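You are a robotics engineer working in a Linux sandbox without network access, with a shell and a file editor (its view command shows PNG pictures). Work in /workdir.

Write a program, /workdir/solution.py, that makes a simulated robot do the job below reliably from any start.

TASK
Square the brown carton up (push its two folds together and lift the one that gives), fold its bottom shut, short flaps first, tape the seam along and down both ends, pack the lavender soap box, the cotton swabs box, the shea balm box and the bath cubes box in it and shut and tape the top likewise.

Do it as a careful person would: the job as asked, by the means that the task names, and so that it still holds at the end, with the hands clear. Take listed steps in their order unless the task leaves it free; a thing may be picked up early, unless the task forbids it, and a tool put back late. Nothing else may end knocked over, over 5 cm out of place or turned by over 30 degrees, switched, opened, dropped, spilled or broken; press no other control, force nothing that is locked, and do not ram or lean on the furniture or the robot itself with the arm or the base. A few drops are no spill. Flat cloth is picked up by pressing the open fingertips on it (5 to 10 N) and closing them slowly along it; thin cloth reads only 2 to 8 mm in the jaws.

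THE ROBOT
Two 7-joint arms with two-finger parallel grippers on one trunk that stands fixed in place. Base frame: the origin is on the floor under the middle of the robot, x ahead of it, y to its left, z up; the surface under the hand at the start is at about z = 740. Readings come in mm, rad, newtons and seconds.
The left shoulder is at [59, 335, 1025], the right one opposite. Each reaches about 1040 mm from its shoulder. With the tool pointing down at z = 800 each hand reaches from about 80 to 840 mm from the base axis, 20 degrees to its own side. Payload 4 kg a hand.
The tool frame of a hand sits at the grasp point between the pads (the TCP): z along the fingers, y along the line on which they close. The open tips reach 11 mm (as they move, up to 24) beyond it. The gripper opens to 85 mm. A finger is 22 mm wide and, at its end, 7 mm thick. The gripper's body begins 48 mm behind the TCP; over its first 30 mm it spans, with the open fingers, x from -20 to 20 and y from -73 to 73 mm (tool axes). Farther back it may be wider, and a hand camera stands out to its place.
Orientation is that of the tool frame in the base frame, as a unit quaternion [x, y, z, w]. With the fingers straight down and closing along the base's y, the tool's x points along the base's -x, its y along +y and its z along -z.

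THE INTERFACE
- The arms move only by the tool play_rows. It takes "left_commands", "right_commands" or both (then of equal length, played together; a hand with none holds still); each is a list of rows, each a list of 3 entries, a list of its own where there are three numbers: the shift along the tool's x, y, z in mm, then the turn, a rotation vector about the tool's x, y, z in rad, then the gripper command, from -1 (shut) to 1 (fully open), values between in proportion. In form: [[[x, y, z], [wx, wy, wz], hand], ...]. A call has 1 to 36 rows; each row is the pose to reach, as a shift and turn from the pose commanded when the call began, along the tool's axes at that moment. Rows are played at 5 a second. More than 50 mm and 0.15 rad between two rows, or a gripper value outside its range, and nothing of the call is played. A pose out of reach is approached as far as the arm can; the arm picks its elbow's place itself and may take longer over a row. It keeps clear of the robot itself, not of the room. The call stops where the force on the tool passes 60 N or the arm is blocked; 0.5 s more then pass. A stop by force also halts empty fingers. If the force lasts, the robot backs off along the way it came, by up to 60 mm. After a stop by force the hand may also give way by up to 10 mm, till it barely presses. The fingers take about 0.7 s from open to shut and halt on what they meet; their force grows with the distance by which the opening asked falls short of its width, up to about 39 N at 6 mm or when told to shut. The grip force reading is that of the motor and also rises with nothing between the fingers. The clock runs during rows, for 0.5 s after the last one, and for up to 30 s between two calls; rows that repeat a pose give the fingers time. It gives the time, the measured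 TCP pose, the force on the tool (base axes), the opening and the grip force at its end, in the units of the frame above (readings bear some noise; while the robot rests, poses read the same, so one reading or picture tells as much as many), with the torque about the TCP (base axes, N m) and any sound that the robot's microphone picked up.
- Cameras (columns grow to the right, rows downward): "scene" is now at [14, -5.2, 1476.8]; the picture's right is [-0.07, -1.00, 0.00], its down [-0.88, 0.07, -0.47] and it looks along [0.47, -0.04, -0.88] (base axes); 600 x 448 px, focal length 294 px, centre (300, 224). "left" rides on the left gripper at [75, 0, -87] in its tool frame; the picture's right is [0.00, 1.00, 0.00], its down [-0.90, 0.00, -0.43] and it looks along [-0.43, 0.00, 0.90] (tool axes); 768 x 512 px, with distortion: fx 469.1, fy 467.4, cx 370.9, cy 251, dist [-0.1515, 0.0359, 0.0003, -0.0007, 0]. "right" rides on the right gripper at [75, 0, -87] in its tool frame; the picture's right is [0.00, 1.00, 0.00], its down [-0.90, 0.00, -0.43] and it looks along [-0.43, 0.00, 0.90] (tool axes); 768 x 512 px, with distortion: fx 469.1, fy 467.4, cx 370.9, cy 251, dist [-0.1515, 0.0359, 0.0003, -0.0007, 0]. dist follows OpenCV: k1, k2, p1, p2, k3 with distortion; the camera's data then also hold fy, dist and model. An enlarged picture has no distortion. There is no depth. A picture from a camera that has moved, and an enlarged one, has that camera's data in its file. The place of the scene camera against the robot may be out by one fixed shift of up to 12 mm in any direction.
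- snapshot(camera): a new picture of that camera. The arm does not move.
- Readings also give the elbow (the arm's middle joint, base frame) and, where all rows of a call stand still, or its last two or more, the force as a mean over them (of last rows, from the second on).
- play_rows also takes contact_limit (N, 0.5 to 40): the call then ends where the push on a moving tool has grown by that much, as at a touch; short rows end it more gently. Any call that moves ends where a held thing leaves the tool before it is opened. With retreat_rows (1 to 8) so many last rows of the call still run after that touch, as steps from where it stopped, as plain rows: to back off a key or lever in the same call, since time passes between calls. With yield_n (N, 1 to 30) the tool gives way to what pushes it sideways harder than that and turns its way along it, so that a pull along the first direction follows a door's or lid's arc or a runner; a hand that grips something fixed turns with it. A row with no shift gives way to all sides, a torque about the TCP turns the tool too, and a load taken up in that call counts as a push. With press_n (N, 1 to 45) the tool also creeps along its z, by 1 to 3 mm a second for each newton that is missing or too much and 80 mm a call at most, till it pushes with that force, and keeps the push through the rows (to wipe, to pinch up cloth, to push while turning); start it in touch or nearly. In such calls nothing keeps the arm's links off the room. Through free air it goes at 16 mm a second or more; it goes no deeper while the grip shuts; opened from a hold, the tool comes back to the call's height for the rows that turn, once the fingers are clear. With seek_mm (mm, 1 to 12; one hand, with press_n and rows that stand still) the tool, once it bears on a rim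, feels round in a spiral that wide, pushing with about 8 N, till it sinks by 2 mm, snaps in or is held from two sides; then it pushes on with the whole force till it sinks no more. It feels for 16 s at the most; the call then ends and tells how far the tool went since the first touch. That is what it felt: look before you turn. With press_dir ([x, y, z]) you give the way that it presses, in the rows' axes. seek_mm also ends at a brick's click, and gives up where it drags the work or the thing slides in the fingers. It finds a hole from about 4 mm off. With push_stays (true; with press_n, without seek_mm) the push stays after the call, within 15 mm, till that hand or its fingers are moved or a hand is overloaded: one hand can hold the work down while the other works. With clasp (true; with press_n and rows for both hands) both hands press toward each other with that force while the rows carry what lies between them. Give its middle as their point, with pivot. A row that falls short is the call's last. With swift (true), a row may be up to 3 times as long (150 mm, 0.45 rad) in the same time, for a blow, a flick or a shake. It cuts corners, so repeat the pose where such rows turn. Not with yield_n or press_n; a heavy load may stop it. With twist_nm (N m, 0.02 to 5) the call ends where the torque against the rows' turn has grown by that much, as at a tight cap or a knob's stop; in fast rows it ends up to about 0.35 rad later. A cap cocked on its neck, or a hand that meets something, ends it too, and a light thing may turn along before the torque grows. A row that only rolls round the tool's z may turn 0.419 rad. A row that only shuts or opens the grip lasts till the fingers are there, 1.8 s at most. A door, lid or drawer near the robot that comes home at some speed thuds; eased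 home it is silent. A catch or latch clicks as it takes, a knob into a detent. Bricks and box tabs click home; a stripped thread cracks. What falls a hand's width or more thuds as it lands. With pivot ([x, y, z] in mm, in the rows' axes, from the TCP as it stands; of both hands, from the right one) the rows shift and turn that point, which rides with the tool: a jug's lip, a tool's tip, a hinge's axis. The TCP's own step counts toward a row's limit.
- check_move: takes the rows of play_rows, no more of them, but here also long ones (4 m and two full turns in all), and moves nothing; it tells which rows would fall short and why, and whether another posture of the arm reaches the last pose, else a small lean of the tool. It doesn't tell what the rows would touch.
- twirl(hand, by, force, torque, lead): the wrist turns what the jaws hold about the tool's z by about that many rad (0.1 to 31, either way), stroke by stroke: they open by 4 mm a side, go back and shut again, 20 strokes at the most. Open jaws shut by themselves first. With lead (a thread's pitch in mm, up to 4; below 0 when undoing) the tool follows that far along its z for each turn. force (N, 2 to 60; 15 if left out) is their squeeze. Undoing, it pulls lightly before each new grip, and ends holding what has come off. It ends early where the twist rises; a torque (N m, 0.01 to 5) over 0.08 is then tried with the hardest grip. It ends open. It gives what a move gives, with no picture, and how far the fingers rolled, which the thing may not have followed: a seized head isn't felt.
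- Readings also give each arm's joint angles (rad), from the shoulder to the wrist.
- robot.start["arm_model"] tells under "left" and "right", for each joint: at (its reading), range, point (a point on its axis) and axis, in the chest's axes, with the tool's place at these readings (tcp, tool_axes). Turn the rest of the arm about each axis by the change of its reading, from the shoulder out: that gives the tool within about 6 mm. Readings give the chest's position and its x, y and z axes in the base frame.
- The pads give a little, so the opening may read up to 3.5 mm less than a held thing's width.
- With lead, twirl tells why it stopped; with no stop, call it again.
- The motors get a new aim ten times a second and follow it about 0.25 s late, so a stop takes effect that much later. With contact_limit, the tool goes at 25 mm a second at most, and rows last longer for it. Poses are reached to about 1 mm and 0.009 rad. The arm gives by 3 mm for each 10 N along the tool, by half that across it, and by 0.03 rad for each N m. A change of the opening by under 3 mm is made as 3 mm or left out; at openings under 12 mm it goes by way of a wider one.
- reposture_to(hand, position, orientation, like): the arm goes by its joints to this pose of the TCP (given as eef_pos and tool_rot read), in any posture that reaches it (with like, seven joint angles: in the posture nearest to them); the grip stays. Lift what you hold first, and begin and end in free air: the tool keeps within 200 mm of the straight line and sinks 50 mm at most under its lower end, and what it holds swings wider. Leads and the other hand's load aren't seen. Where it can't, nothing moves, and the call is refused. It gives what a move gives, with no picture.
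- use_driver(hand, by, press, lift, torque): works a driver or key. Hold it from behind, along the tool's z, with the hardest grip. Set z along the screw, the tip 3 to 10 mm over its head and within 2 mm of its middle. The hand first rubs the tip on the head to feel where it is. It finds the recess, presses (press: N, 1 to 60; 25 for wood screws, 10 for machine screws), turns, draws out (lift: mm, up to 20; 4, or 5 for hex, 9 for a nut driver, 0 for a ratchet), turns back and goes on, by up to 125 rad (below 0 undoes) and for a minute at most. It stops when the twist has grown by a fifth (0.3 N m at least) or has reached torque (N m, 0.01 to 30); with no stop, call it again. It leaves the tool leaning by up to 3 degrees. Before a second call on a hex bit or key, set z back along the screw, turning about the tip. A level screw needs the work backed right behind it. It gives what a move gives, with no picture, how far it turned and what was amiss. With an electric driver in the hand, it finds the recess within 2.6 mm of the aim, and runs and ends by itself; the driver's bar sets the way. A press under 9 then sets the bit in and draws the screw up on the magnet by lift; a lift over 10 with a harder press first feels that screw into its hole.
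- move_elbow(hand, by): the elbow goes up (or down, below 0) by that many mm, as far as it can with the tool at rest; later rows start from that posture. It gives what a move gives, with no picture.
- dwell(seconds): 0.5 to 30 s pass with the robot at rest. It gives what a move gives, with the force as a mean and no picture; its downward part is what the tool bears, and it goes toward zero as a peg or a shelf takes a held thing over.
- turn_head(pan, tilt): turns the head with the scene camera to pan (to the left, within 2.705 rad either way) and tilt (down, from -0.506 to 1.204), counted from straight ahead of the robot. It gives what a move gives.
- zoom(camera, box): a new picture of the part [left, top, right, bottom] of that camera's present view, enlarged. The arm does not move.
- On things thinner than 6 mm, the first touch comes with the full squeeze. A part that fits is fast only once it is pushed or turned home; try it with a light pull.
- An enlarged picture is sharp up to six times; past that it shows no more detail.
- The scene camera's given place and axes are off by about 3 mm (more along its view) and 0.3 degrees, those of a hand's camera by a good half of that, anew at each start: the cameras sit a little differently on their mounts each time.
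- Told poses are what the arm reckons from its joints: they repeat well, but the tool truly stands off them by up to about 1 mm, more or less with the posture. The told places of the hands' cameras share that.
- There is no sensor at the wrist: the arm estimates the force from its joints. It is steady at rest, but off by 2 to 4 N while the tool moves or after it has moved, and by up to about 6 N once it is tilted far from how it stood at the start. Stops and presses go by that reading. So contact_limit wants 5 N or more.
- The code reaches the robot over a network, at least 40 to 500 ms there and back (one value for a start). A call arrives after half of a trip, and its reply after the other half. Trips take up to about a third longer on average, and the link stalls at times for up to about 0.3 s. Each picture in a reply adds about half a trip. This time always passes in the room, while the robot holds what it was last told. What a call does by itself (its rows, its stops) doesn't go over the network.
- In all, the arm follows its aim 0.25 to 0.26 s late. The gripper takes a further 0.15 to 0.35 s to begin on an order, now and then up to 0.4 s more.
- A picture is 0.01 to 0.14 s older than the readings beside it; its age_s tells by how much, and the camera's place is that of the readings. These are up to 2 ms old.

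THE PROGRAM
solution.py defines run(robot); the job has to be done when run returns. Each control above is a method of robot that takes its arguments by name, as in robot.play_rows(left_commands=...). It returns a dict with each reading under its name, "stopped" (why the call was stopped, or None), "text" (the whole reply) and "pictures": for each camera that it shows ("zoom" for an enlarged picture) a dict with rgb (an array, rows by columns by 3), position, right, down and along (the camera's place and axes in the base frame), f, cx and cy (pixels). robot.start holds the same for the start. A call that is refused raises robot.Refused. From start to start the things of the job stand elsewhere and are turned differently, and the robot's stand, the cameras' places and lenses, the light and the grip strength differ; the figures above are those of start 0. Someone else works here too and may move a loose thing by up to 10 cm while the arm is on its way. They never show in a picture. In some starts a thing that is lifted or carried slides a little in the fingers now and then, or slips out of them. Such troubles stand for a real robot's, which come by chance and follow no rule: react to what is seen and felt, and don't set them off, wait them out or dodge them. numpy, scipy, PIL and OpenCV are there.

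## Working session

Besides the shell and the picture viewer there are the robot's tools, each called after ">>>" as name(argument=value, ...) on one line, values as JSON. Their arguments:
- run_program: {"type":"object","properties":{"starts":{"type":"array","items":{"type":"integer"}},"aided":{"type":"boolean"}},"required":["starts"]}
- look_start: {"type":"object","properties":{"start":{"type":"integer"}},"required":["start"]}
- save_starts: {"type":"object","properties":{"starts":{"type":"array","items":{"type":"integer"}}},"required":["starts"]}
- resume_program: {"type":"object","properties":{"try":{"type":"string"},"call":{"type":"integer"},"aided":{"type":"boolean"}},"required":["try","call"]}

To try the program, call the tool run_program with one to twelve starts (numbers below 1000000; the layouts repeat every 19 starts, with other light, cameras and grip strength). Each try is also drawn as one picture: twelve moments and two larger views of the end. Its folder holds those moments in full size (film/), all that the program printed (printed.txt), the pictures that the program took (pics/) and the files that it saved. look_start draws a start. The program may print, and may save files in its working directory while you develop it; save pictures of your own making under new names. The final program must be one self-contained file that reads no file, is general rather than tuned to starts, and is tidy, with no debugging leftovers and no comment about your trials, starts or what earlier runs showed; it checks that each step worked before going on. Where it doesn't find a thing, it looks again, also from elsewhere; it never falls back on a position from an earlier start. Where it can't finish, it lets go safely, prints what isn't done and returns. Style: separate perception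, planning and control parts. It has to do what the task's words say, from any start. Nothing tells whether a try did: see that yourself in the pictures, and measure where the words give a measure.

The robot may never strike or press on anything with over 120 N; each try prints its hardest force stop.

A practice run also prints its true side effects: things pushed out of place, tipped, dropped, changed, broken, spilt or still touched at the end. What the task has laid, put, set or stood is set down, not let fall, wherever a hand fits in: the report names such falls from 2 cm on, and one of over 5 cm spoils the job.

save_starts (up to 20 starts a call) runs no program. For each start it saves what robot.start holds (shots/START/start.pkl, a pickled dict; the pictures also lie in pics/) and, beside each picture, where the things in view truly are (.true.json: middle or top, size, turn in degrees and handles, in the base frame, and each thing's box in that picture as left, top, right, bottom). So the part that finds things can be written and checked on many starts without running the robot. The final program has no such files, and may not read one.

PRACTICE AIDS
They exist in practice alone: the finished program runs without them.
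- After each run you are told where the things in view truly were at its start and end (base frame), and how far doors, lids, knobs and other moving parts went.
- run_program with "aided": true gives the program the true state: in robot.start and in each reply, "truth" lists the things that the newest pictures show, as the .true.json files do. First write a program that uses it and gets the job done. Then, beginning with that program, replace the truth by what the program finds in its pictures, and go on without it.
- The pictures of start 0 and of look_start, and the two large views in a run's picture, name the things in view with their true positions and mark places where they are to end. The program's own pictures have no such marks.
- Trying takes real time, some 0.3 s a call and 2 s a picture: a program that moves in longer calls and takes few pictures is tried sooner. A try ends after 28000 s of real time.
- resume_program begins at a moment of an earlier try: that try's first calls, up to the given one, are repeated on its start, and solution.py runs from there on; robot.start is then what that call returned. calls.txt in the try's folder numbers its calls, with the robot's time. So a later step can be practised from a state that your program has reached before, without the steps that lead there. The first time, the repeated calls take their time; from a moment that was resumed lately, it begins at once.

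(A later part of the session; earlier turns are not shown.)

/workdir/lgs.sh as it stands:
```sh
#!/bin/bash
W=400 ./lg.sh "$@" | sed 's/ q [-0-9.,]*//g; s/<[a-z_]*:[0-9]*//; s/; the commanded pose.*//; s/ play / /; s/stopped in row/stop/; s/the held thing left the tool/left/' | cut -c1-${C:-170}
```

>>> run_program(starts=[190,198,202,206,208,211], aided=true)

```text
start 190: the program ran to its end; ended at 486 s after 196 calls; force stops 0; side effects: none; picture: runs/067_start190/film.png
truly, at the start (base frame, mm): brown carton middle [529.0, -145.0, 742.0], turned -95.0 degrees; lavender soap box middle [592.0, 80.0, 761.0], turned 34.0 degrees; brown carton inside top [485.0, -140.0, 818.0], turned -95.0 degrees; cotton swabs box middle [592.0, 238.0, 764.0], turned 34.0 degrees; shea balm box middle [666.0, 131.0, 764.0], turned 34.0 degrees; bath cubes box middle [518.0, 187.0, 762.0], turned 34.0 degrees; brown carton back wall middle [515.0, -294.0, 751.0], turned to 178.0 degrees (shut 90.0, open 0.0); brown carton left wall middle [532.0, -110.0, 748.0], turned to 2.0 degrees (shut 90.0, open 0.0); brown carton back bottom flap middle [426.0, -285.0, 751.0], turned to 0.0 degrees (shut 90.0, open 0.0); brown carton front bottom flap middle [440.0, -136.0, 742.0], turned to 0.0 degrees (shut 90.0, open 0.0); brown carton left bottom flap middle [448.0, -102.0, 748.0], turned to 0.0 degrees (shut 90.0, open 0.0); brown carton back top flap middle [603.0, -302.0, 751.0], turned to 0.0 degrees (shut 90.0, open 0.0); brown carton front top flap middle [617.0, -153.0, 742.0], turned to 0.0 degrees (shut 90.0, open 0.0); brown carton left top flap middle [617.0, -118.0, 748.0], turned to 0.0 degrees (shut 90.0, open 0.0); grey goods tray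 middle [592.0, 159.0, 746.0], turned 34.0 degrees; carton leaflet middle [877.0, -250.0, 873.0], turned -92.0 degrees
truly, at the end (base frame, mm): brown carton middle [430.0, -41.0, 866.0], turned -139.0 degrees; lavender soap box middle [592.0, 80.0, 761.0], turned 34.0 degrees; brown carton inside top [479.0, -99.0, 911.0], turned -139.0 degrees; cotton swabs box middle [592.0, 238.0, 764.0], turned 34.0 degrees; shea balm box middle [666.0, 131.0, 764.0], turned 34.0 degrees; bath cubes box middle [518.0, 187.0, 762.0], turned 34.0 degrees; red tape gun middle [545.0, -560.0, 769.0], turned -1.0 degrees; grey goods tray middle [592.0, 159.0, 746.0], turned 34.0 degrees; brown carton right wall middle [394.0, -172.0, 866.0], turned to 89.9 degrees (shut 90.0, open 0.0); brown carton right bottom flap middle [423.0, -147.0, 913.0], turned to 89.8 degrees (shut 90.0, open 0.0); brown carton back wall middle [529.0, -158.0, 866.0], turned to 90.1 degrees (shut 90.0, open 0.0); brown carton back bottom flap middle [504.0, -129.0, 917.0], turned to 90.0 degrees (shut 90.0, open 0.0); brown carton left bottom flap middle [535.0, -52.0, 913.0], turned to 89.8 degrees (shut 90.0, open 0.0); brown carton left wall middle [564.0, -27.0, 866.0], turned to 89.9 degrees (shut 90.0, open 0.0); brown carton front bottom flap middle [454.0, -70.0, 917.0], turned to 90.1 degrees (shut 90.0, open 0.0); brown carton right top flap middle [394.0, -172.0, 782.0], turned to -0.0 degrees (shut 90.0, open 0.0)
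truly, parts that move: brown carton back wall turns from 90 (shut) to 0 (open) degrees: 178 at the start, 45 to 178 on the way, 90.1 at the end; brown carton left wall turns from 90 (shut) to 0 (open) degrees: 2 at the start, 2 to 135 on the way, 89.9 at the end; brown carton back bottom flap turns from 90 (shut) to 0 (open) degrees: 0 at the start, -0.2 to 90.1 on the way, 90 at the end; brown carton front bottom flap turns from 90 (shut) to 0 (open) degrees: 0 at the start, 0 to 90.1 on the way, 90.1 at the end; brown carton left bottom flap turns from 90 (shut) to 0 (open) degrees: 0 at the start, 0 to 92 on the way, 89.8 at the end; brown carton back top flap turns from 90 (shut) to 0 (open) degrees: 0 at the start, 0 to 1.3 on the way, 1.3 at the end; brown carton front top flap turns from 90 (shut) to 0 (open) degrees: 0 at the start, -0.1 to 2.2 on the way, 0.9 at the end; brown carton left top flap turns from 90 (shut) to 0 (open) degrees: 0 at the start, 0 to 0 on the way, 0 at the end
flip 100 True ([487.0, -519.0, 767.0], -90.0, 176) site Place(x=np.float64(485.5), y=np.float64(-520.5), yaw=-90)
target 115 Place(x=581.5935714418097, y=-540.3220126282647, yaw=50.935520201841136)
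s6=194 s7=196 590s real

start 198: the program ran to its end; ended at 490 s after 199 calls; force stops 0; side effects: none; picture: runs/067_start198/film.png
truly, at the start (base frame, mm): brown carton middle [390.0, -275.0, 742.0], turned -90.0 degrees; lavender soap box middle [323.0, 34.0, 761.0], turned 4.0 degrees; brown carton inside top [346.0, -275.0, 818.0], turned -90.0 degrees; cotton swabs box middle [403.0, 170.0, 764.0], turned 4.0 degrees; shea balm box middle [413.0, 41.0, 764.0], turned 4.0 degrees; bath cubes box middle [313.0, 164.0, 762.0], turned 4.0 degrees; grey goods tray middle [363.0, 102.0, 746.0], turned 4.0 degrees; brown carton back top flap middle [479.0, -425.0, 751.0], turned to 0.0 degrees (shut 90.0, open 0.0); carton leaflet middle [720.0, -330.0, 873.0], turned -90.0 degrees; brown carton back wall middle [390.0, -425.0, 751.0], turned to 178.0 degrees (shut 90.0, open 0.0); brown carton front top flap middle [479.0, -275.0, 742.0], turned to 0.0 degrees (shut 90.0, open 0.0); red tape gun middle [410.0, -670.0, 769.0], turned 0.0 degrees; brown carton left top flap middle [475.0, -240.0, 748.0], turned to 0.0 degrees (shut 90.0, open 0.0); brown carton back bottom flap middle [301.0, -425.0, 751.0], turned to 0.0 degrees (shut 90.0, open 0.0); brown carton left wall middle [390.0, -240.0, 748.0], turned to 2.0 degrees (shut 90.0, open 0.0); brown carton front bottom flap middle [301.0, -275.0, 742.0], turned to 0.0 degrees (shut 90.0, open 0.0)
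truly, at the end (base frame, mm): brown carton middle [367.0, -134.0, 866.0], turned -140.0 degrees; lavender soap box middle [323.0, 34.0, 761.0], turned 4.0 degrees; brown carton inside top [417.0, -192.0, 911.0], turned -140.0 degrees; cotton swabs box middle [403.0, 170.0, 764.0], turned 4.0 degrees; shea balm box middle [413.0, 41.0, 764.0], turned 4.0 degrees; bath cubes box middle [313.0, 164.0, 762.0], turned 4.0 degrees; red tape gun middle [408.0, -669.0, 769.0], turned 0.0 degrees; brown carton right bottom flap middle [360.0, -240.0, 913.0], turned to 90.0 degrees (shut 90.0, open 0.0); brown carton back wall middle [466.0, -251.0, 866.0], turned to 90.0 degrees (shut 90.0, open 0.0); brown carton back bottom flap middle [442.0, -222.0, 917.0], turned to 90.2 degrees (shut 90.0, open 0.0); brown carton right wall middle [331.0, -264.0, 866.0], turned to 90.0 degrees (shut 90.0, open 0.0); brown carton right top flap middle [331.0, -264.0, 782.0], turned to -0.0 degrees (shut 90.0, open 0.0); brown carton back top flap middle [466.0, -250.0, 778.0], turned to 1.5 degrees (shut 90.0, open 0.0); brown carton front bottom flap middle [392.0, -163.0, 917.0], turned to 90.3 degrees (shut 90.0, open 0.0); grey goods tray middle [363.0, 102.0, 746.0], turned 4.0 degrees; brown carton left bottom flap middle [473.0, -145.0, 913.0], turned to 90.0 degrees (shut 90.0, open 0.0)
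truly, parts that move: brown carton back top flap turns from 90 (shut) to 0 (open) degrees: 0 at the start, 0 to 1.5 on the way, 1.5 at the end; brown carton back wall turns from 90 (shut) to 0 (open) degrees: 178 at the start, 45 to 178 on the way, 90 at the end; brown carton front top flap turns from 90 (shut) to 0 (open) degrees: 0 at the start, 0 to 2.4 on the way, 0.8 at the end; brown carton left top flap turns from 90 (shut) to 0 (open) degrees: 0 at the start, 0 to 0 on the way, 0 at the end; brown carton back bottom flap turns from 90 (shut) to 0 (open) degrees: 0 at the start, -0.3 to 90.2 on the way, 90.2 at the end; brown carton left wall turns from 90 (shut) to 0 (open) degrees: 2 at the start, 2 to 135 on the way, 90 at the end; brown carton front bottom flap turns from 90 (shut) to 0 (open) degrees: 0 at the start, 0 to 90.3 on the way, 90.3 at the end; brown carton left bottom flap turns from 90 (shut) to 0 (open) degrees: 0 at the start, 0 to 92.7 on the way, 90 at the end
flip 103 True ([430.0, -617.0, 767.0], -90.0, 176) site Place(x=np.float64(430.25), y=np.float64(-610.5), yaw=-90)
target 118 Place(x=419.94445363960546, y=-730.1380395776009, yaw=-38.37010793532397)
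s6=197 s7=199 605s real

start 202: the program ran to its end; ended at 385 s after 168 calls; force stops 0; side effects: none; picture: runs/067_start202/film.png
truly, at the start (base frame, mm): brown carton middle [436.0, -191.0, 742.0], turned -91.0 degrees; lavender soap box middle [497.0, 135.0, 761.0], turned 134.0 degrees; brown carton inside top [391.0, -190.0, 818.0], turned -91.0 degrees; cotton swabs box middle [341.0, 109.0, 764.0], turned 134.0 degrees; shea balm box middle [435.0, 199.0, 764.0], turned 134.0 degrees; bath cubes box middle [403.0, 45.0, 762.0], turned 134.0 degrees; grey goods tray middle [419.0, 122.0, 746.0], turned 134.0 degrees; brown carton back wall middle [432.0, -341.0, 751.0], turned to 178.0 degrees (shut 90.0, open 0.0); brown carton back top flap middle [521.0, -343.0, 751.0], turned to 0.0 degrees (shut 90.0, open 0.0); carton leaflet middle [693.0, -295.0, 873.0], turned -81.0 degrees; brown carton back bottom flap middle [343.0, -339.0, 751.0], turned to 0.0 degrees (shut 90.0, open 0.0); brown carton front top flap middle [525.0, -193.0, 742.0], turned to 0.0 degrees (shut 90.0, open 0.0); brown carton left wall middle [437.0, -156.0, 748.0], turned to 2.0 degrees (shut 90.0, open 0.0); brown carton left top flap middle [521.0, -158.0, 748.0], turned to 0.0 degrees (shut 90.0, open 0.0); brown carton front bottom flap middle [347.0, -189.0, 742.0], turned to 0.0 degrees (shut 90.0, open 0.0); brown carton left bottom flap middle [352.0, -154.0, 748.0], turned to 0.0 degrees (shut 90.0, open 0.0)
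truly, at the end (base frame, mm): brown carton middle [344.0, -134.0, 866.0], turned -134.0 degrees; lavender soap box middle [497.0, 135.0, 761.0], turned 134.0 degrees; brown carton inside top [399.0, -188.0, 911.0], turned -134.0 degrees; cotton swabs box middle [341.0, 109.0, 764.0], turned 134.0 degrees; shea balm box middle [435.0, 199.0, 764.0], turned 134.0 degrees; bath cubes box middle [403.0, 45.0, 762.0], turned 134.0 degrees; red tape gun middle [414.0, -522.0, 767.0], turned -28.0 degrees; brown carton back bottom flap middle [435.0, -224.0, 945.0], turned to 43.1 degrees (shut 90.0, open 0.0); brown carton right bottom flap middle [347.0, -241.0, 916.0], turned to 86.6 degrees (shut 90.0, open 0.0); brown carton right wall middle [320.0, -268.0, 866.0], turned to 89.7 degrees (shut 90.0, open 0.0); brown carton back wall middle [453.0, -242.0, 866.0], turned to 90.3 degrees (shut 90.0, open 0.0); grey goods tray middle [419.0, 122.0, 746.0], turned 134.0 degrees; brown carton right top flap middle [320.0, -268.0, 782.0], turned to -0.0 degrees (shut 90.0, open 0.0); brown carton back top flap middle [453.0, -241.0, 778.0], turned to 1.5 degrees (shut 90.0, open 0.0); brown carton front bottom flap middle [365.0, -154.0, 943.0], turned to 48.3 degrees (shut 90.0, open 0.0); carton leaflet middle [693.0, -295.0, 873.0], turned -81.0 degrees
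truly, parts that move: brown carton back wall turns from 90 (shut) to 0 (open) degrees: 178 at the start, 45 to 178 on the way, 90.3 at the end; brown carton back top flap turns from 90 (shut) to 0 (open) degrees: 0 at the start, -0.5 to 1.5 on the way, 1.5 at the end; brown carton back bottom flap turns from 90 (shut) to 0 (open) degrees: 0 at the start, -0.6 to 86 on the way, 43.1 at the end; brown carton front top flap turns from 90 (shut) to 0 (open) degrees: 0 at the start, 0 to 2.5 on the way, 1.6 at the end; brown carton left wall turns from 90 (shut) to 0 (open) degrees: 2 at the start, 2 to 135 on the way, 89.7 at the end; brown carton left top flap turns from 90 (shut) to 0 (open) degrees: 0 at the start, 0 to 0 on the way, 0 at the end; brown carton front bottom flap turns from 90 (shut) to 0 (open) degrees: 0 at the start, 0 to 85.4 on the way, 48.3 at the end; brown carton left bottom flap turns from 90 (shut) to 0 (open) degrees: 0 at the start, 0 to 92.9 on the way, 87 at the end
6    > carton (429 -183 -91.5) tube 2 [0, 0, 0] err [-8.1 -6.9 -0.5] [e0.37 c0.65 n136 s33 [ 429.2 -182.8  -91.5] 0.2s]
flip 113 True ([495.0, -541.0, 767.0], -60.0, 176) site Place(x=np.float64(500.75), y=np.float64(-551.25), yaw=-60)
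target 129 Place(x=415.1921673167255, y=-523.9809049513866, yaw=-27.93114576531791)
Could not tape the bottom at attempt 1: right hand out of reach, approached as far as the arm can: row 1 (row 1: joint 4 at its end (1 is at the shoulder); short by 29.0 mm and 0.017 rad).
TROUBLE call 138 right hand out of reach, approached as far as the arm can: row 1 (row 1: joint 4 at its end (1 is at the shoulder); short by 29.0 mm and 0.017 rad) ['turn_gun_over:2122', 'grip_handle:2110', 'move:1714']
Could not tape the bottom at attempt 2: right hand out of reach, approached as far as the arm can: row 1 (row 1: joint 4 at its end (1 is at the shoulder); short by 29.0 mm and 0.017 rad).
TROUBLE call 151 right hand out of reach, approached as far as the arm can: row 1 (row 1: joint 4 at its end (1 is at the shoulder); short by 29.0 mm and 0.017 rad) ['turn_gun_over:2122', 'grip_handle:2110', 'move:1714']
Could not tape the bottom at attempt 3: right hand out of reach, approached as far as the arm can: row 1 (row 1: joint 4 at its end (1 is at the shoulder); short by 23.0 mm and 0.017 rad).
TROUBLE call 164 right hand out of reach, approached as far as the arm can: row 1 (row 1: joint 4 at its end (1 is at the shoulder); short by 23.0 mm and 0.017 rad) ['turn_gun_over:2122', 'grip_handle:2110', 'move:1714']
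FAILED Trouble gave up: tape the bottom ['run:2671']
s4=72 s5=93 449s real

start 206: the program ran to its end; ended at 383 s after 157 calls; force stops 0; side effects: none; picture: runs/067_start206/film.png
truly, at the start (base frame, mm): brown carton middle [404.0, -85.0, 742.0], turned -92.0 degrees; lavender soap box middle [359.0, 231.0, 761.0], turned -79.0 degrees; brown carton inside top [359.0, -83.0, 818.0], turned -92.0 degrees; cotton swabs box middle [504.0, 168.0, 764.0], turned -79.0 degrees; shea balm box middle [376.0, 143.0, 764.0], turned -79.0 degrees; bath cubes box middle [486.0, 257.0, 762.0], turned -79.0 degrees; brown carton back top flap middle [488.0, -238.0, 751.0], turned to 0.0 degrees (shut 90.0, open 0.0); brown carton back wall middle [399.0, -235.0, 751.0], turned to 178.0 degrees (shut 90.0, open 0.0); brown carton front top flap middle [493.0, -88.0, 742.0], turned to 0.0 degrees (shut 90.0, open 0.0); brown carton left top flap middle [490.0, -53.0, 748.0], turned to 0.0 degrees (shut 90.0, open 0.0); brown carton left wall middle [405.0, -50.0, 748.0], turned to 2.0 degrees (shut 90.0, open 0.0); grey goods tray middle [431.0, 200.0, 746.0], turned -79.0 degrees; brown carton back bottom flap middle [310.0, -232.0, 751.0], turned to 0.0 degrees (shut 90.0, open 0.0); carton leaflet middle [789.0, -207.0, 873.0], turned -106.0 degrees; brown carton front bottom flap middle [315.0, -82.0, 742.0], turned to 0.0 degrees (shut 90.0, open 0.0); brown carton left bottom flap middle [320.0, -47.0, 748.0], turned to 0.0 degrees (shut 90.0, open 0.0)
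truly, at the end (base frame, mm): brown carton middle [406.0, -26.0, 866.0], turned -144.0 degrees; lavender soap box middle [359.0, 231.0, 761.0], turned -79.0 degrees; brown carton inside top [451.0, -89.0, 911.0], turned -144.0 degrees; cotton swabs box middle [504.0, 168.0, 764.0], turned -79.0 degrees; shea balm box middle [376.0, 143.0, 764.0], turned -79.0 degrees; bath cubes box middle [486.0, 257.0, 762.0], turned -79.0 degrees; red tape gun middle [398.0, -537.0, 767.0], turned -29.0 degrees; grey goods tray middle [431.0, 200.0, 746.0], turned -79.0 degrees; brown carton front bottom flap middle [422.0, -49.0, 943.0], turned to 48.0 degrees (shut 90.0, open 0.0); brown carton back bottom flap middle [480.0, -131.0, 945.0], turned to 42.4 degrees (shut 90.0, open 0.0); brown carton left bottom flap middle [510.0, -46.0, 915.0], turned to 87.1 degrees (shut 90.0, open 0.0); brown carton left wall middle [541.0, -24.0, 866.0], turned to 89.5 degrees (shut 90.0, open 0.0); brown carton right bottom flap middle [391.0, -132.0, 915.0], turned to 86.6 degrees (shut 90.0, open 0.0); brown carton right wall middle [360.0, -155.0, 866.0], turned to 89.5 degrees (shut 90.0, open 0.0); brown carton back wall middle [495.0, -152.0, 866.0], turned to 90.5 degrees (shut 90.0, open 0.0); brown carton left top flap middle [541.0, -24.0, 782.0], turned to 0.0 degrees (shut 90.0, open 0.0)
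truly, parts that move: brown carton back top flap turns from 90 (shut) to 0 (open) degrees: 0 at the start, 0 to 1.7 on the way, 1.1 at the end; brown carton back wall turns from 90 (shut) to 0 (open) degrees: 178 at the start, 45 to 178 on the way, 90.5 at the end; brown carton front top flap turns from 90 (shut) to 0 (open) degrees: 0 at the start, 0 to 2.1 on the way, 1.5 at the end; brown carton left top flap turns from 90 (shut) to 0 (open) degrees: 0 at the start, 0 to 0 on the way, 0 at the end; brown carton left wall turns from 90 (shut) to 0 (open) degrees: 2 at the start, 2 to 135 on the way, 89.5 at the end; brown carton back bottom flap turns from 90 (shut) to 0 (open) degrees: 0 at the start, 0 to 85.2 on the way, 42.4 at the end; brown carton front bottom flap turns from 90 (shut) to 0 (open) degrees: 0 at the start, 0 to 84.1 on the way, 48 at the end; brown carton left bottom flap turns from 90 (shut) to 0 (open) degrees: 0 at the start, 0 to 91.2 on the way, 87.1 at the end
flip 102 True ([540.0, -458.0, 768.0], -60.0, 174) site Place(x=np.float64(532.0), y=np.float64(-454.0), yaw=-60)
target 118 Place(x=398.40213275707515, y=-539.1890213450035, yaw=-29.193871069241986)
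Could not tape the bottom at attempt 1: right hand out of reach, approached as far as the arm can: row 1 (row 1: joint 4 at its end (1 is at the shoulder); short by 30.0 mm and 0.0 rad).
TROUBLE call 127 right hand out of reach, approached as far as the arm can: row 1 (row 1: joint 4 at its end (1 is at the shoulder); short by 30.0 mm and 0.0 rad) ['turn_gun_over:2122', 'grip_handle:2110', 'move:1714']
Could not tape the bottom at attempt 2: right hand out of reach, approached as far as the arm can: row 1 (row 1: joint 4 at its end (1 is at the shoulder); short by 29.0 mm and 0.0 rad).
TROUBLE call 140 right hand out of reach, approached as far as the arm can: row 1 (row 1: joint 4 at its end (1 is at the shoulder); short by 29.0 mm and 0.0 rad) ['turn_gun_over:2122', 'grip_handle:2110', 'move:1714']
Could not tape the bottom at attempt 3: right hand out of reach, approached as far as the arm can: row 1 (row 1: joint 4 at its end (1 is at the shoulder); short by 28.0 mm and 0.0 rad).
TROUBLE call 153 right hand out of reach, approached as far as the arm can: row 1 (row 1: joint 4 at its end (1 is at the shoulder); short by 28.0 mm and 0.0 rad) ['turn_gun_over:2122', 'grip_handle:2110', 'move:1714']
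FAILED Trouble gave up: tape the bottom ['run:2671']
s4=62 s5=82 436s real

start 208: the program ran to its end; ended at 358 s after 154 calls; force stops 0; side effects: none; picture: runs/067_start208/film.png
truly, at the start (base frame, mm): brown carton middle [476.0, -121.0, 742.0], turned -84.0 degrees; lavender soap box middle [624.0, 176.0, 761.0], turned 95.0 degrees; brown carton inside top [432.0, -126.0, 818.0], turned -84.0 degrees; cotton swabs box middle [486.0, 254.0, 764.0], turned 95.0 degrees; shea balm box middle [616.0, 266.0, 764.0], turned 95.0 degrees; bath cubes box middle [494.0, 164.0, 762.0], turned 95.0 degrees; brown carton left wall middle [472.0, -86.0, 748.0], turned to 2.0 degrees (shut 90.0, open 0.0); brown carton left bottom flap middle [388.0, -96.0, 748.0], turned to 0.0 degrees (shut 90.0, open 0.0); brown carton front bottom flap middle [388.0, -131.0, 742.0], turned to 0.0 degrees (shut 90.0, open 0.0); brown carton left top flap middle [557.0, -76.0, 748.0], turned to 0.0 degrees (shut 90.0, open 0.0); brown carton front top flap middle [565.0, -111.0, 742.0], turned to 0.0 degrees (shut 90.0, open 0.0); brown carton back wall middle [493.0, -270.0, 751.0], turned to 178.0 degrees (shut 90.0, open 0.0); brown carton back bottom flap middle [405.0, -280.0, 751.0], turned to 0.0 degrees (shut 90.0, open 0.0); grey goods tray middle [555.0, 215.0, 746.0], turned 95.0 degrees; brown carton back top flap middle [582.0, -260.0, 751.0], turned to 0.0 degrees (shut 90.0, open 0.0); carton leaflet middle [769.0, -221.0, 873.0], turned -86.0 degrees
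truly, at the end (base frame, mm): brown carton middle [404.0, -16.0, 866.0], turned -144.0 degrees; lavender soap box middle [624.0, 176.0, 761.0], turned 95.0 degrees; brown carton inside top [449.0, -78.0, 911.0], turned -144.0 degrees; cotton swabs box middle [486.0, 254.0, 764.0], turned 95.0 degrees; shea balm box middle [616.0, 266.0, 764.0], turned 95.0 degrees; bath cubes box middle [494.0, 164.0, 762.0], turned 95.0 degrees; red tape gun middle [449.0, -444.0, 769.0], turned -7.0 degrees; grey goods tray middle [555.0, 215.0, 746.0], turned 95.0 degrees; brown carton left bottom flap middle [509.0, -35.0, 913.0], turned to 89.9 degrees (shut 90.0, open 0.0); brown carton left wall middle [540.0, -13.0, 866.0], turned to 90.1 degrees (shut 90.0, open 0.0); brown carton front bottom flap middle [427.0, -47.0, 917.0], turned to 90.1 degrees (shut 90.0, open 0.0); brown carton right wall middle [359.0, -144.0, 866.0], turned to 90.1 degrees (shut 90.0, open 0.0); brown carton right bottom flap middle [390.0, -122.0, 913.0], turned to 89.9 degrees (shut 90.0, open 0.0); brown carton back wall middle [495.0, -140.0, 866.0], turned to 89.9 degrees (shut 90.0, open 0.0); brown carton back bottom flap middle [472.0, -110.0, 917.0], turned to 90.2 degrees (shut 90.0, open 0.0); brown carton left top flap middle [540.0, -13.0, 782.0], turned to -0.0 degrees (shut 90.0, open 0.0)
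truly, parts that move: brown carton left wall turns from 90 (shut) to 0 (open) degrees: 2 at the start, 2 to 135 on the way, 90.1 at the end; brown carton left bottom flap turns from 90 (shut) to 0 (open) degrees: 0 at the start, 0 to 91.9 on the way, 89.9 at the end; brown carton front bottom flap turns from 90 (shut) to 0 (open) degrees: 0 at the start, 0 to 90.1 on the way, 90.1 at the end; brown carton left top flap turns from 90 (shut) to 0 (open) degrees: 0 at the start, 0 to 0 on the way, -0 at the end; brown carton front top flap turns from 90 (shut) to 0 (open) degrees: 0 at the start, -0.4 to 2.8 on the way, 1.1 at the end; brown carton back wall turns from 90 (shut) to 0 (open) degrees: 178 at the start, 45 to 178 on the way, 89.9 at the end; brown carton back bottom flap turns from 90 (shut) to 0 (open) degrees: 0 at the start, 0 to 90.3 on the way, 90.2 at the end; brown carton back top flap turns from 90 (shut) to 0 (open) degrees: 0 at the start, -0.8 to 1.8 on the way, 1.5 at the end
7    > carton (472 -112 -83.2) tube 2 [0, 0, 0] err [-9.1 -2.8  0.8] [e0.34 c0.50 n135 s20 [ 472.2 -112.2  -83.2] 0.2s]
Could not tape the bottom at attempt 1: right hand out of reach, approached as far as the arm can: row 2 (row 2: joint 4 at its end (1 is at the shoulder); short by 9.0 mm and 0.0 rad).
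TROUBLE call 89 right hand out of reach, approached as far as the arm can: row 2 (row 2: joint 4 at its end (1 is at the shoulder); short by 9.0 mm and 0.0 rad) ['_flip:10', 'grip_handle:2110', 'move:1714']
s6=152 s7=154 453s real

start 211: the program ran to its end; ended at 505 s after 201 calls; force stops 0; side effects: none; picture: runs/067_start211/film.png
truly, at the start (base frame, mm): brown carton middle [411.0, -220.0, 742.0], turned -121.0 degrees; lavender soap box middle [515.0, 145.0, 761.0], turned 74.0 degrees; brown carton inside top [373.0, -197.0, 818.0], turned -121.0 degrees; cotton swabs box middle [415.0, 268.0, 764.0], turned 74.0 degrees; shea balm box middle [540.0, 232.0, 764.0], turned 74.0 degrees; bath cubes box middle [390.0, 181.0, 762.0], turned 74.0 degrees; carton leaflet middle [737.0, -225.0, 873.0], turned -103.0 degrees; brown carton left top flap middle [502.0, -233.0, 748.0], turned to 0.0 degrees (shut 90.0, open 0.0); brown carton front top flap middle [487.0, -265.0, 742.0], turned to 0.0 degrees (shut 90.0, open 0.0); brown carton left wall middle [429.0, -189.0, 748.0], turned to 2.0 degrees (shut 90.0, open 0.0); brown carton back top flap middle [411.0, -394.0, 751.0], turned to 0.0 degrees (shut 90.0, open 0.0); grey goods tray middle [465.0, 207.0, 746.0], turned 74.0 degrees; brown carton left bottom flap middle [356.0, -146.0, 748.0], turned to 0.0 degrees (shut 90.0, open 0.0); brown carton back wall middle [335.0, -349.0, 751.0], turned to 178.0 degrees (shut 90.0, open 0.0); brown carton front bottom flap middle [334.0, -175.0, 742.0], turned to 0.0 degrees (shut 90.0, open 0.0); brown carton back bottom flap middle [258.0, -304.0, 751.0], turned to 0.0 degrees (shut 90.0, open 0.0)
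truly, at the end (base frame, mm): brown carton middle [404.0, -28.0, 866.0], turned -144.0 degrees; lavender soap box middle [515.0, 145.0, 761.0], turned 74.0 degrees; brown carton inside top [449.0, -90.0, 911.0], turned -144.0 degrees; cotton swabs box middle [415.0, 268.0, 764.0], turned 74.0 degrees; shea balm box middle [540.0, 232.0, 764.0], turned 74.0 degrees; bath cubes box middle [390.0, 181.0, 762.0], turned 74.0 degrees; red tape gun middle [395.0, -568.0, 769.0], turned -20.0 degrees; grey goods tray middle [465.0, 207.0, 746.0], turned 74.0 degrees; brown carton right bottom flap middle [389.0, -134.0, 913.0], turned to 89.9 degrees (shut 90.0, open 0.0); brown carton right wall middle [358.0, -156.0, 866.0], turned to 89.8 degrees (shut 90.0, open 0.0); brown carton back wall middle [493.0, -153.0, 866.0], turned to 90.2 degrees (shut 90.0, open 0.0); brown carton left bottom flap middle [508.0, -48.0, 913.0], turned to 89.9 degrees (shut 90.0, open 0.0); brown carton left wall middle [539.0, -25.0, 866.0], turned to 89.8 degrees (shut 90.0, open 0.0); brown carton back bottom flap middle [471.0, -122.0, 917.0], turned to 90.1 degrees (shut 90.0, open 0.0); brown carton front bottom flap middle [426.0, -59.0, 917.0], turned to 90.2 degrees (shut 90.0, open 0.0)
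truly, parts that move: brown carton left top flap turns from 90 (shut) to 0 (open) degrees: 0 at the start, 0 to 0 on the way, 0 at the end; brown carton front top flap turns from 90 (shut) to 0 (open) degrees: 0 at the start, 0 to 2.7 on the way, 1.3 at the end; brown carton left wall turns from 90 (shut) to 0 (open) degrees: 2 at the start, 2 to 135 on the way, 89.8 at the end; brown carton back top flap turns from 90 (shut) to 0 (open) degrees: 0 at the start, 0 to 1.7 on the way, 1.5 at the end; brown carton left bottom flap turns from 90 (shut) to 0 (open) degrees: 0 at the start, 0 to 91.7 on the way, 89.9 at the end; brown carton back wall turns from 90 (shut) to 0 (open) degrees: 178 at the start, 45 to 178 on the way, 90.2 at the end; brown carton front bottom flap turns from 90 (shut) to 0 (open) degrees: 0 at the start, 0 to 90.2 on the way, 90.2 at the end; brown carton back bottom flap turns from 90 (shut) to 0 (open) degrees: 0 at the start, -0.3 to 90.1 on the way, 90.1 at the end
flip 105 True ([449.0, -511.0, 767.0], -90.0, 176) site Place(x=np.float64(448.75), y=np.float64(-520.0), yaw=-90)
target 120 Place(x=366.39488833744616, y=-550.422084605885, yaw=22.2552681578567)
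s6=199 s7=201 625s real
```

```bash
cd /workdir; diff -rq dev/s dev/s_ctx9; grep -n "def gun_raising_path" -A6 dev/s/2_plan.py; grep -n "def turn_gun_over" -A18 dev/s/4_job.py; for r in 190 211; do grep -h "turn_gun_over\|> find_gun\|> lying_gun" runs/067_start$r/log.txt | sed 's/<[a-z_]*:[0-9]*//' | grep -v "snap\|zoom" | tail -19 | head -15 | cut -c1-190; echo; done
```

```text
Files dev/s/0_base.py and dev/s_ctx9/0_base.py differ
Files dev/s/1_b_models.py and dev/s_ctx9/1_b_models.py differ
Files dev/s/1_c_find.py and dev/s_ctx9/1_c_find.py differ
Files dev/s/1_d_sight.py and dev/s_ctx9/1_d_sight.py differ
Files dev/s/2_plan.py and dev/s_ctx9/2_plan.py differ
Files dev/s/4_job.py and dev/s_ctx9/4_job.py differ
199:def gun_raising_path(gun):
200-    """The right hand drawing the overturned gun up by its butt till it hangs."""
201-    top = butt_pose(gun, 90, 0, True).moved(30 * Z - 140 * gun.u)
202-    return [butt_pose(gun, 0, 15, True), replace(top, R=butt_pose(gun, 90, 25, True).R), top]
203-
204-
205-def gun_laying_path(site):
344:    def turn_gun_over(self):
345-        """Hold the gun lightly by its butt, so that it swivels between the pads as it is raised and laid down again."""
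346-        arms = self.arms
347-        self.hover_over_gun(overturned=True)
348-        site = self.planner.gun_laying_site(self.gun_home or self.gun, self.carton)
349-        up, down = gun_raising_path(self.gun), gun_laying_path(site)
350-        arms.prepare(right=up)
351-        self.grip_handle(up[0])
352-        arms.move(right=up, step=15)
353-        arms.swing(right=down[0])
354-        arms.prepare(right=down)
355-        self.gun = site
356-        arms.move(right=down, step=12, turn=0.08, rest=2)
357-        arms.release("right", 50)
358-        arms.lift(right=150 * Z)
359-        self.aside(right=X)
360-
361-    def take_gun(self):
362-        self.find_gun()
   > lying_gun (579 -540 50.8) err [-0.9  1.5 -0.2] [e0.39 c0.95 n178 s52  0.6s]
121 311s play hover_over_gun:2104 |r 564,-584,834 e -0.1,0.6,-0.2 F -1,0,0 q -1.2,1.2,-1.2,1.4,0.8,1.1,1.0
   > lying_gun (579 -539 50.0) err [-0.5  1.8 -1. ] [e0.42 c0.94 n114 s35  0.8s]
123 314s move turn_gun_over:2121 by 79 |r 564,-585,834 e 0.0,0.1,0.3 F -0,-1,1 q -1.1,1.0,-0.8,1.4,0.3,0.9,1.3
124 316s play grip_handle:2110 |r 483,-628,817 e -0.4,0.1,0.6 F 5,-0,-2 q -1.2,0.9,-0.7,1.6,0.4,0.9,1.3
125 318s play grip_handle:2111 |r 483,-628,771 e 0.2,0.6,0.1 F 1,-1,-2 q -1.2,1.0,-0.7,1.6,0.4,0.8,1.3
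126 320s play grip_handle:2113 |r 483,-628,772 e -0.1,0.6,0.6 F 1,0,-2 op 22.0/9 T 0.01,-0.21,0.13 q -1.2,1.0,-0.7,1.6,0.4,0.8,1.3
127 327s play turn_gun_over:2123 |r 576,-517,1086 e 0.3,0.2,0.5 F -1,1,-5 op 22.0/10 T -0.24,-0.11,0.22 q -0.6,0.7,-0.7,0.9,0.4,1.7,1.0
128 329s play turn_gun_over:2124 |r 469,-624,1081 e -0.3,1.2,0.2 F 1,-1,-6 op 22.0/9 T 0.20,0.23,0.14 q -1.1,0.6,-0.9,1.1,0.5,1.6,1.9
129 337s play turn_gun_over:2127 |r 469,-412,878 e -0.3,-0.1,0.9 F -1,0,-4 op 22.0/9 T -0.29,0.33,0.25 q -0.5,0.6,-0.8,1.9,0.9,1.1,0.8
130 340s play turn_gun_over:2127 |r 469,-390,774 e 0.0,0.7,3.1 F -2,-0,7 op 22.0/9 T 0.22,0.01,0.14 q -0.4,0.8,-0.7,2.0,1.1,0.9,0.6
131 343s play turn_gun_over:2128 |r 469,-390,775 e -0.1,0.3,4.3 F 1,0,-2 q -0.4,0.8,-0.7,2.0,1.1,0.9,0.6
132 345s play turn_gun_over:2129 |r 468,-390,921 e -0.7,0.7,-0.1 F 1,0,-4 q -0.6,0.6,-0.9,1.8,0.8,1.2,0.9
133 349s play aside:1851 |r 430,-520,1035 e 0.0,0.2,0.1 F 1,-2,-1 q -0.9,0.3,-0.6,1.6,0.2,1.3,0.3
   > find_gun (485 -529 -89.5) False err [ 2.8 -1.   0.4] [e0.51 c0.95 n235 s112  0.7s]

   > lying_gun (362 -544 20.7) err [-1.4  3.2 -0.3] [e0.40 c0.95 n181 s54  0.6s]
126 326s play hover_over_gun:2104 |r 325,-575,833 e -0.2,0.4,-0.7 F 1,-1,1 q -1.9,1.0,-1.3,2.2,1.0,0.6,0.4
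   > lying_gun (362 -544 20.1) err [-0.3  2.  -0.9] [e0.41 c0.90 n119 s35  0.7s]
128 328s play grip_handle:2110 |r 234,-573,815 e -0.7,0.1,-0.7 F -0,-2,1 q -2.1,0.9,-1.3,2.3,1.1,0.7,0.4
129 331s play grip_handle:2111 |r 234,-573,770 e -0.2,0.3,-0.9 F -0,-1,-1 q -2.0,1.0,-1.1,2.4,1.3,0.6,0.2
130 333s play grip_handle:2113 |r 234,-573,770 e -0.3,0.3,-0.8 F -0,-1,-1 op 22.0/10 T 0.08,-0.02,0.01 q -2.0,1.0,-1.1,2.4,1.3,0.6,0.2
131 340s play turn_gun_over:2123 |r 369,-524,1085 e -0.6,-0.3,-0.1 F -0,-1,-4 op 22.0/12 T 0.21,-0.08,-0.10 q -1.6,0.5,-1.5,1.6,0.5,1.5,0.4
132 344s play turn_gun_over:2124 |r 432,-625,1080 e -0.4,-0.1,-0.8 F -0,-2,-5 op 22.0/12 T 0.27,0.19,-0.16 q -1.3,0.8,-1.6,1.2,0.9,1.8,1.6
133 346s move turn_gun_over:2125 by 40 |r 432,-625,1080 e -0.6,-0.0,-0.7 F 2,-1,-6 op 22.0/12 T 0.23,0.46,-0.12 q -1.3,0.7,-1.4,1.2,0.7,1.7,1.7
134 353s play turn_gun_over:2127 |r 431,-411,877 e -1.1,0.2,-0.3 F 0,1,-3 op 22.0/13 T -0.42,0.44,-0.38 q -0.7,0.7,-1.1,2.0,1.0,1.2,0.6
135 357s play turn_gun_over:2127 |r 433,-389,777 e 0.8,0.8,6.4 F 0,-1,12 op 22.0/12 T 0.00,0.03,-0.21 q -0.6,0.9,-1.0,2.1,1.2,1.0,0.4
136 360s play turn_gun_over:2128 |r 433,-389,779 e 0.9,0.6,7.7 F 2,-2,-1 q -0.6,0.9,-1.0,2.1,1.2,1.0,0.4
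137 361s play turn_gun_over:2129 |r 432,-390,921 e -0.2,-0.1,0.1 F 2,1,-1 q -0.8,0.6,-1.2,1.9,0.9,1.3,0.7
138 365s play aside:1851 |r 429,-520,1034 e -0.8,0.1,-0.7 F 0,0,-1 q -1.2,0.5,-1.0,1.6,0.4,1.4,0.1
   > find_gun (449 -527 -90.2) False err [ 4.  -0.  -0.2] [e0.52 c0.98 n236 s119  0.6s]
```

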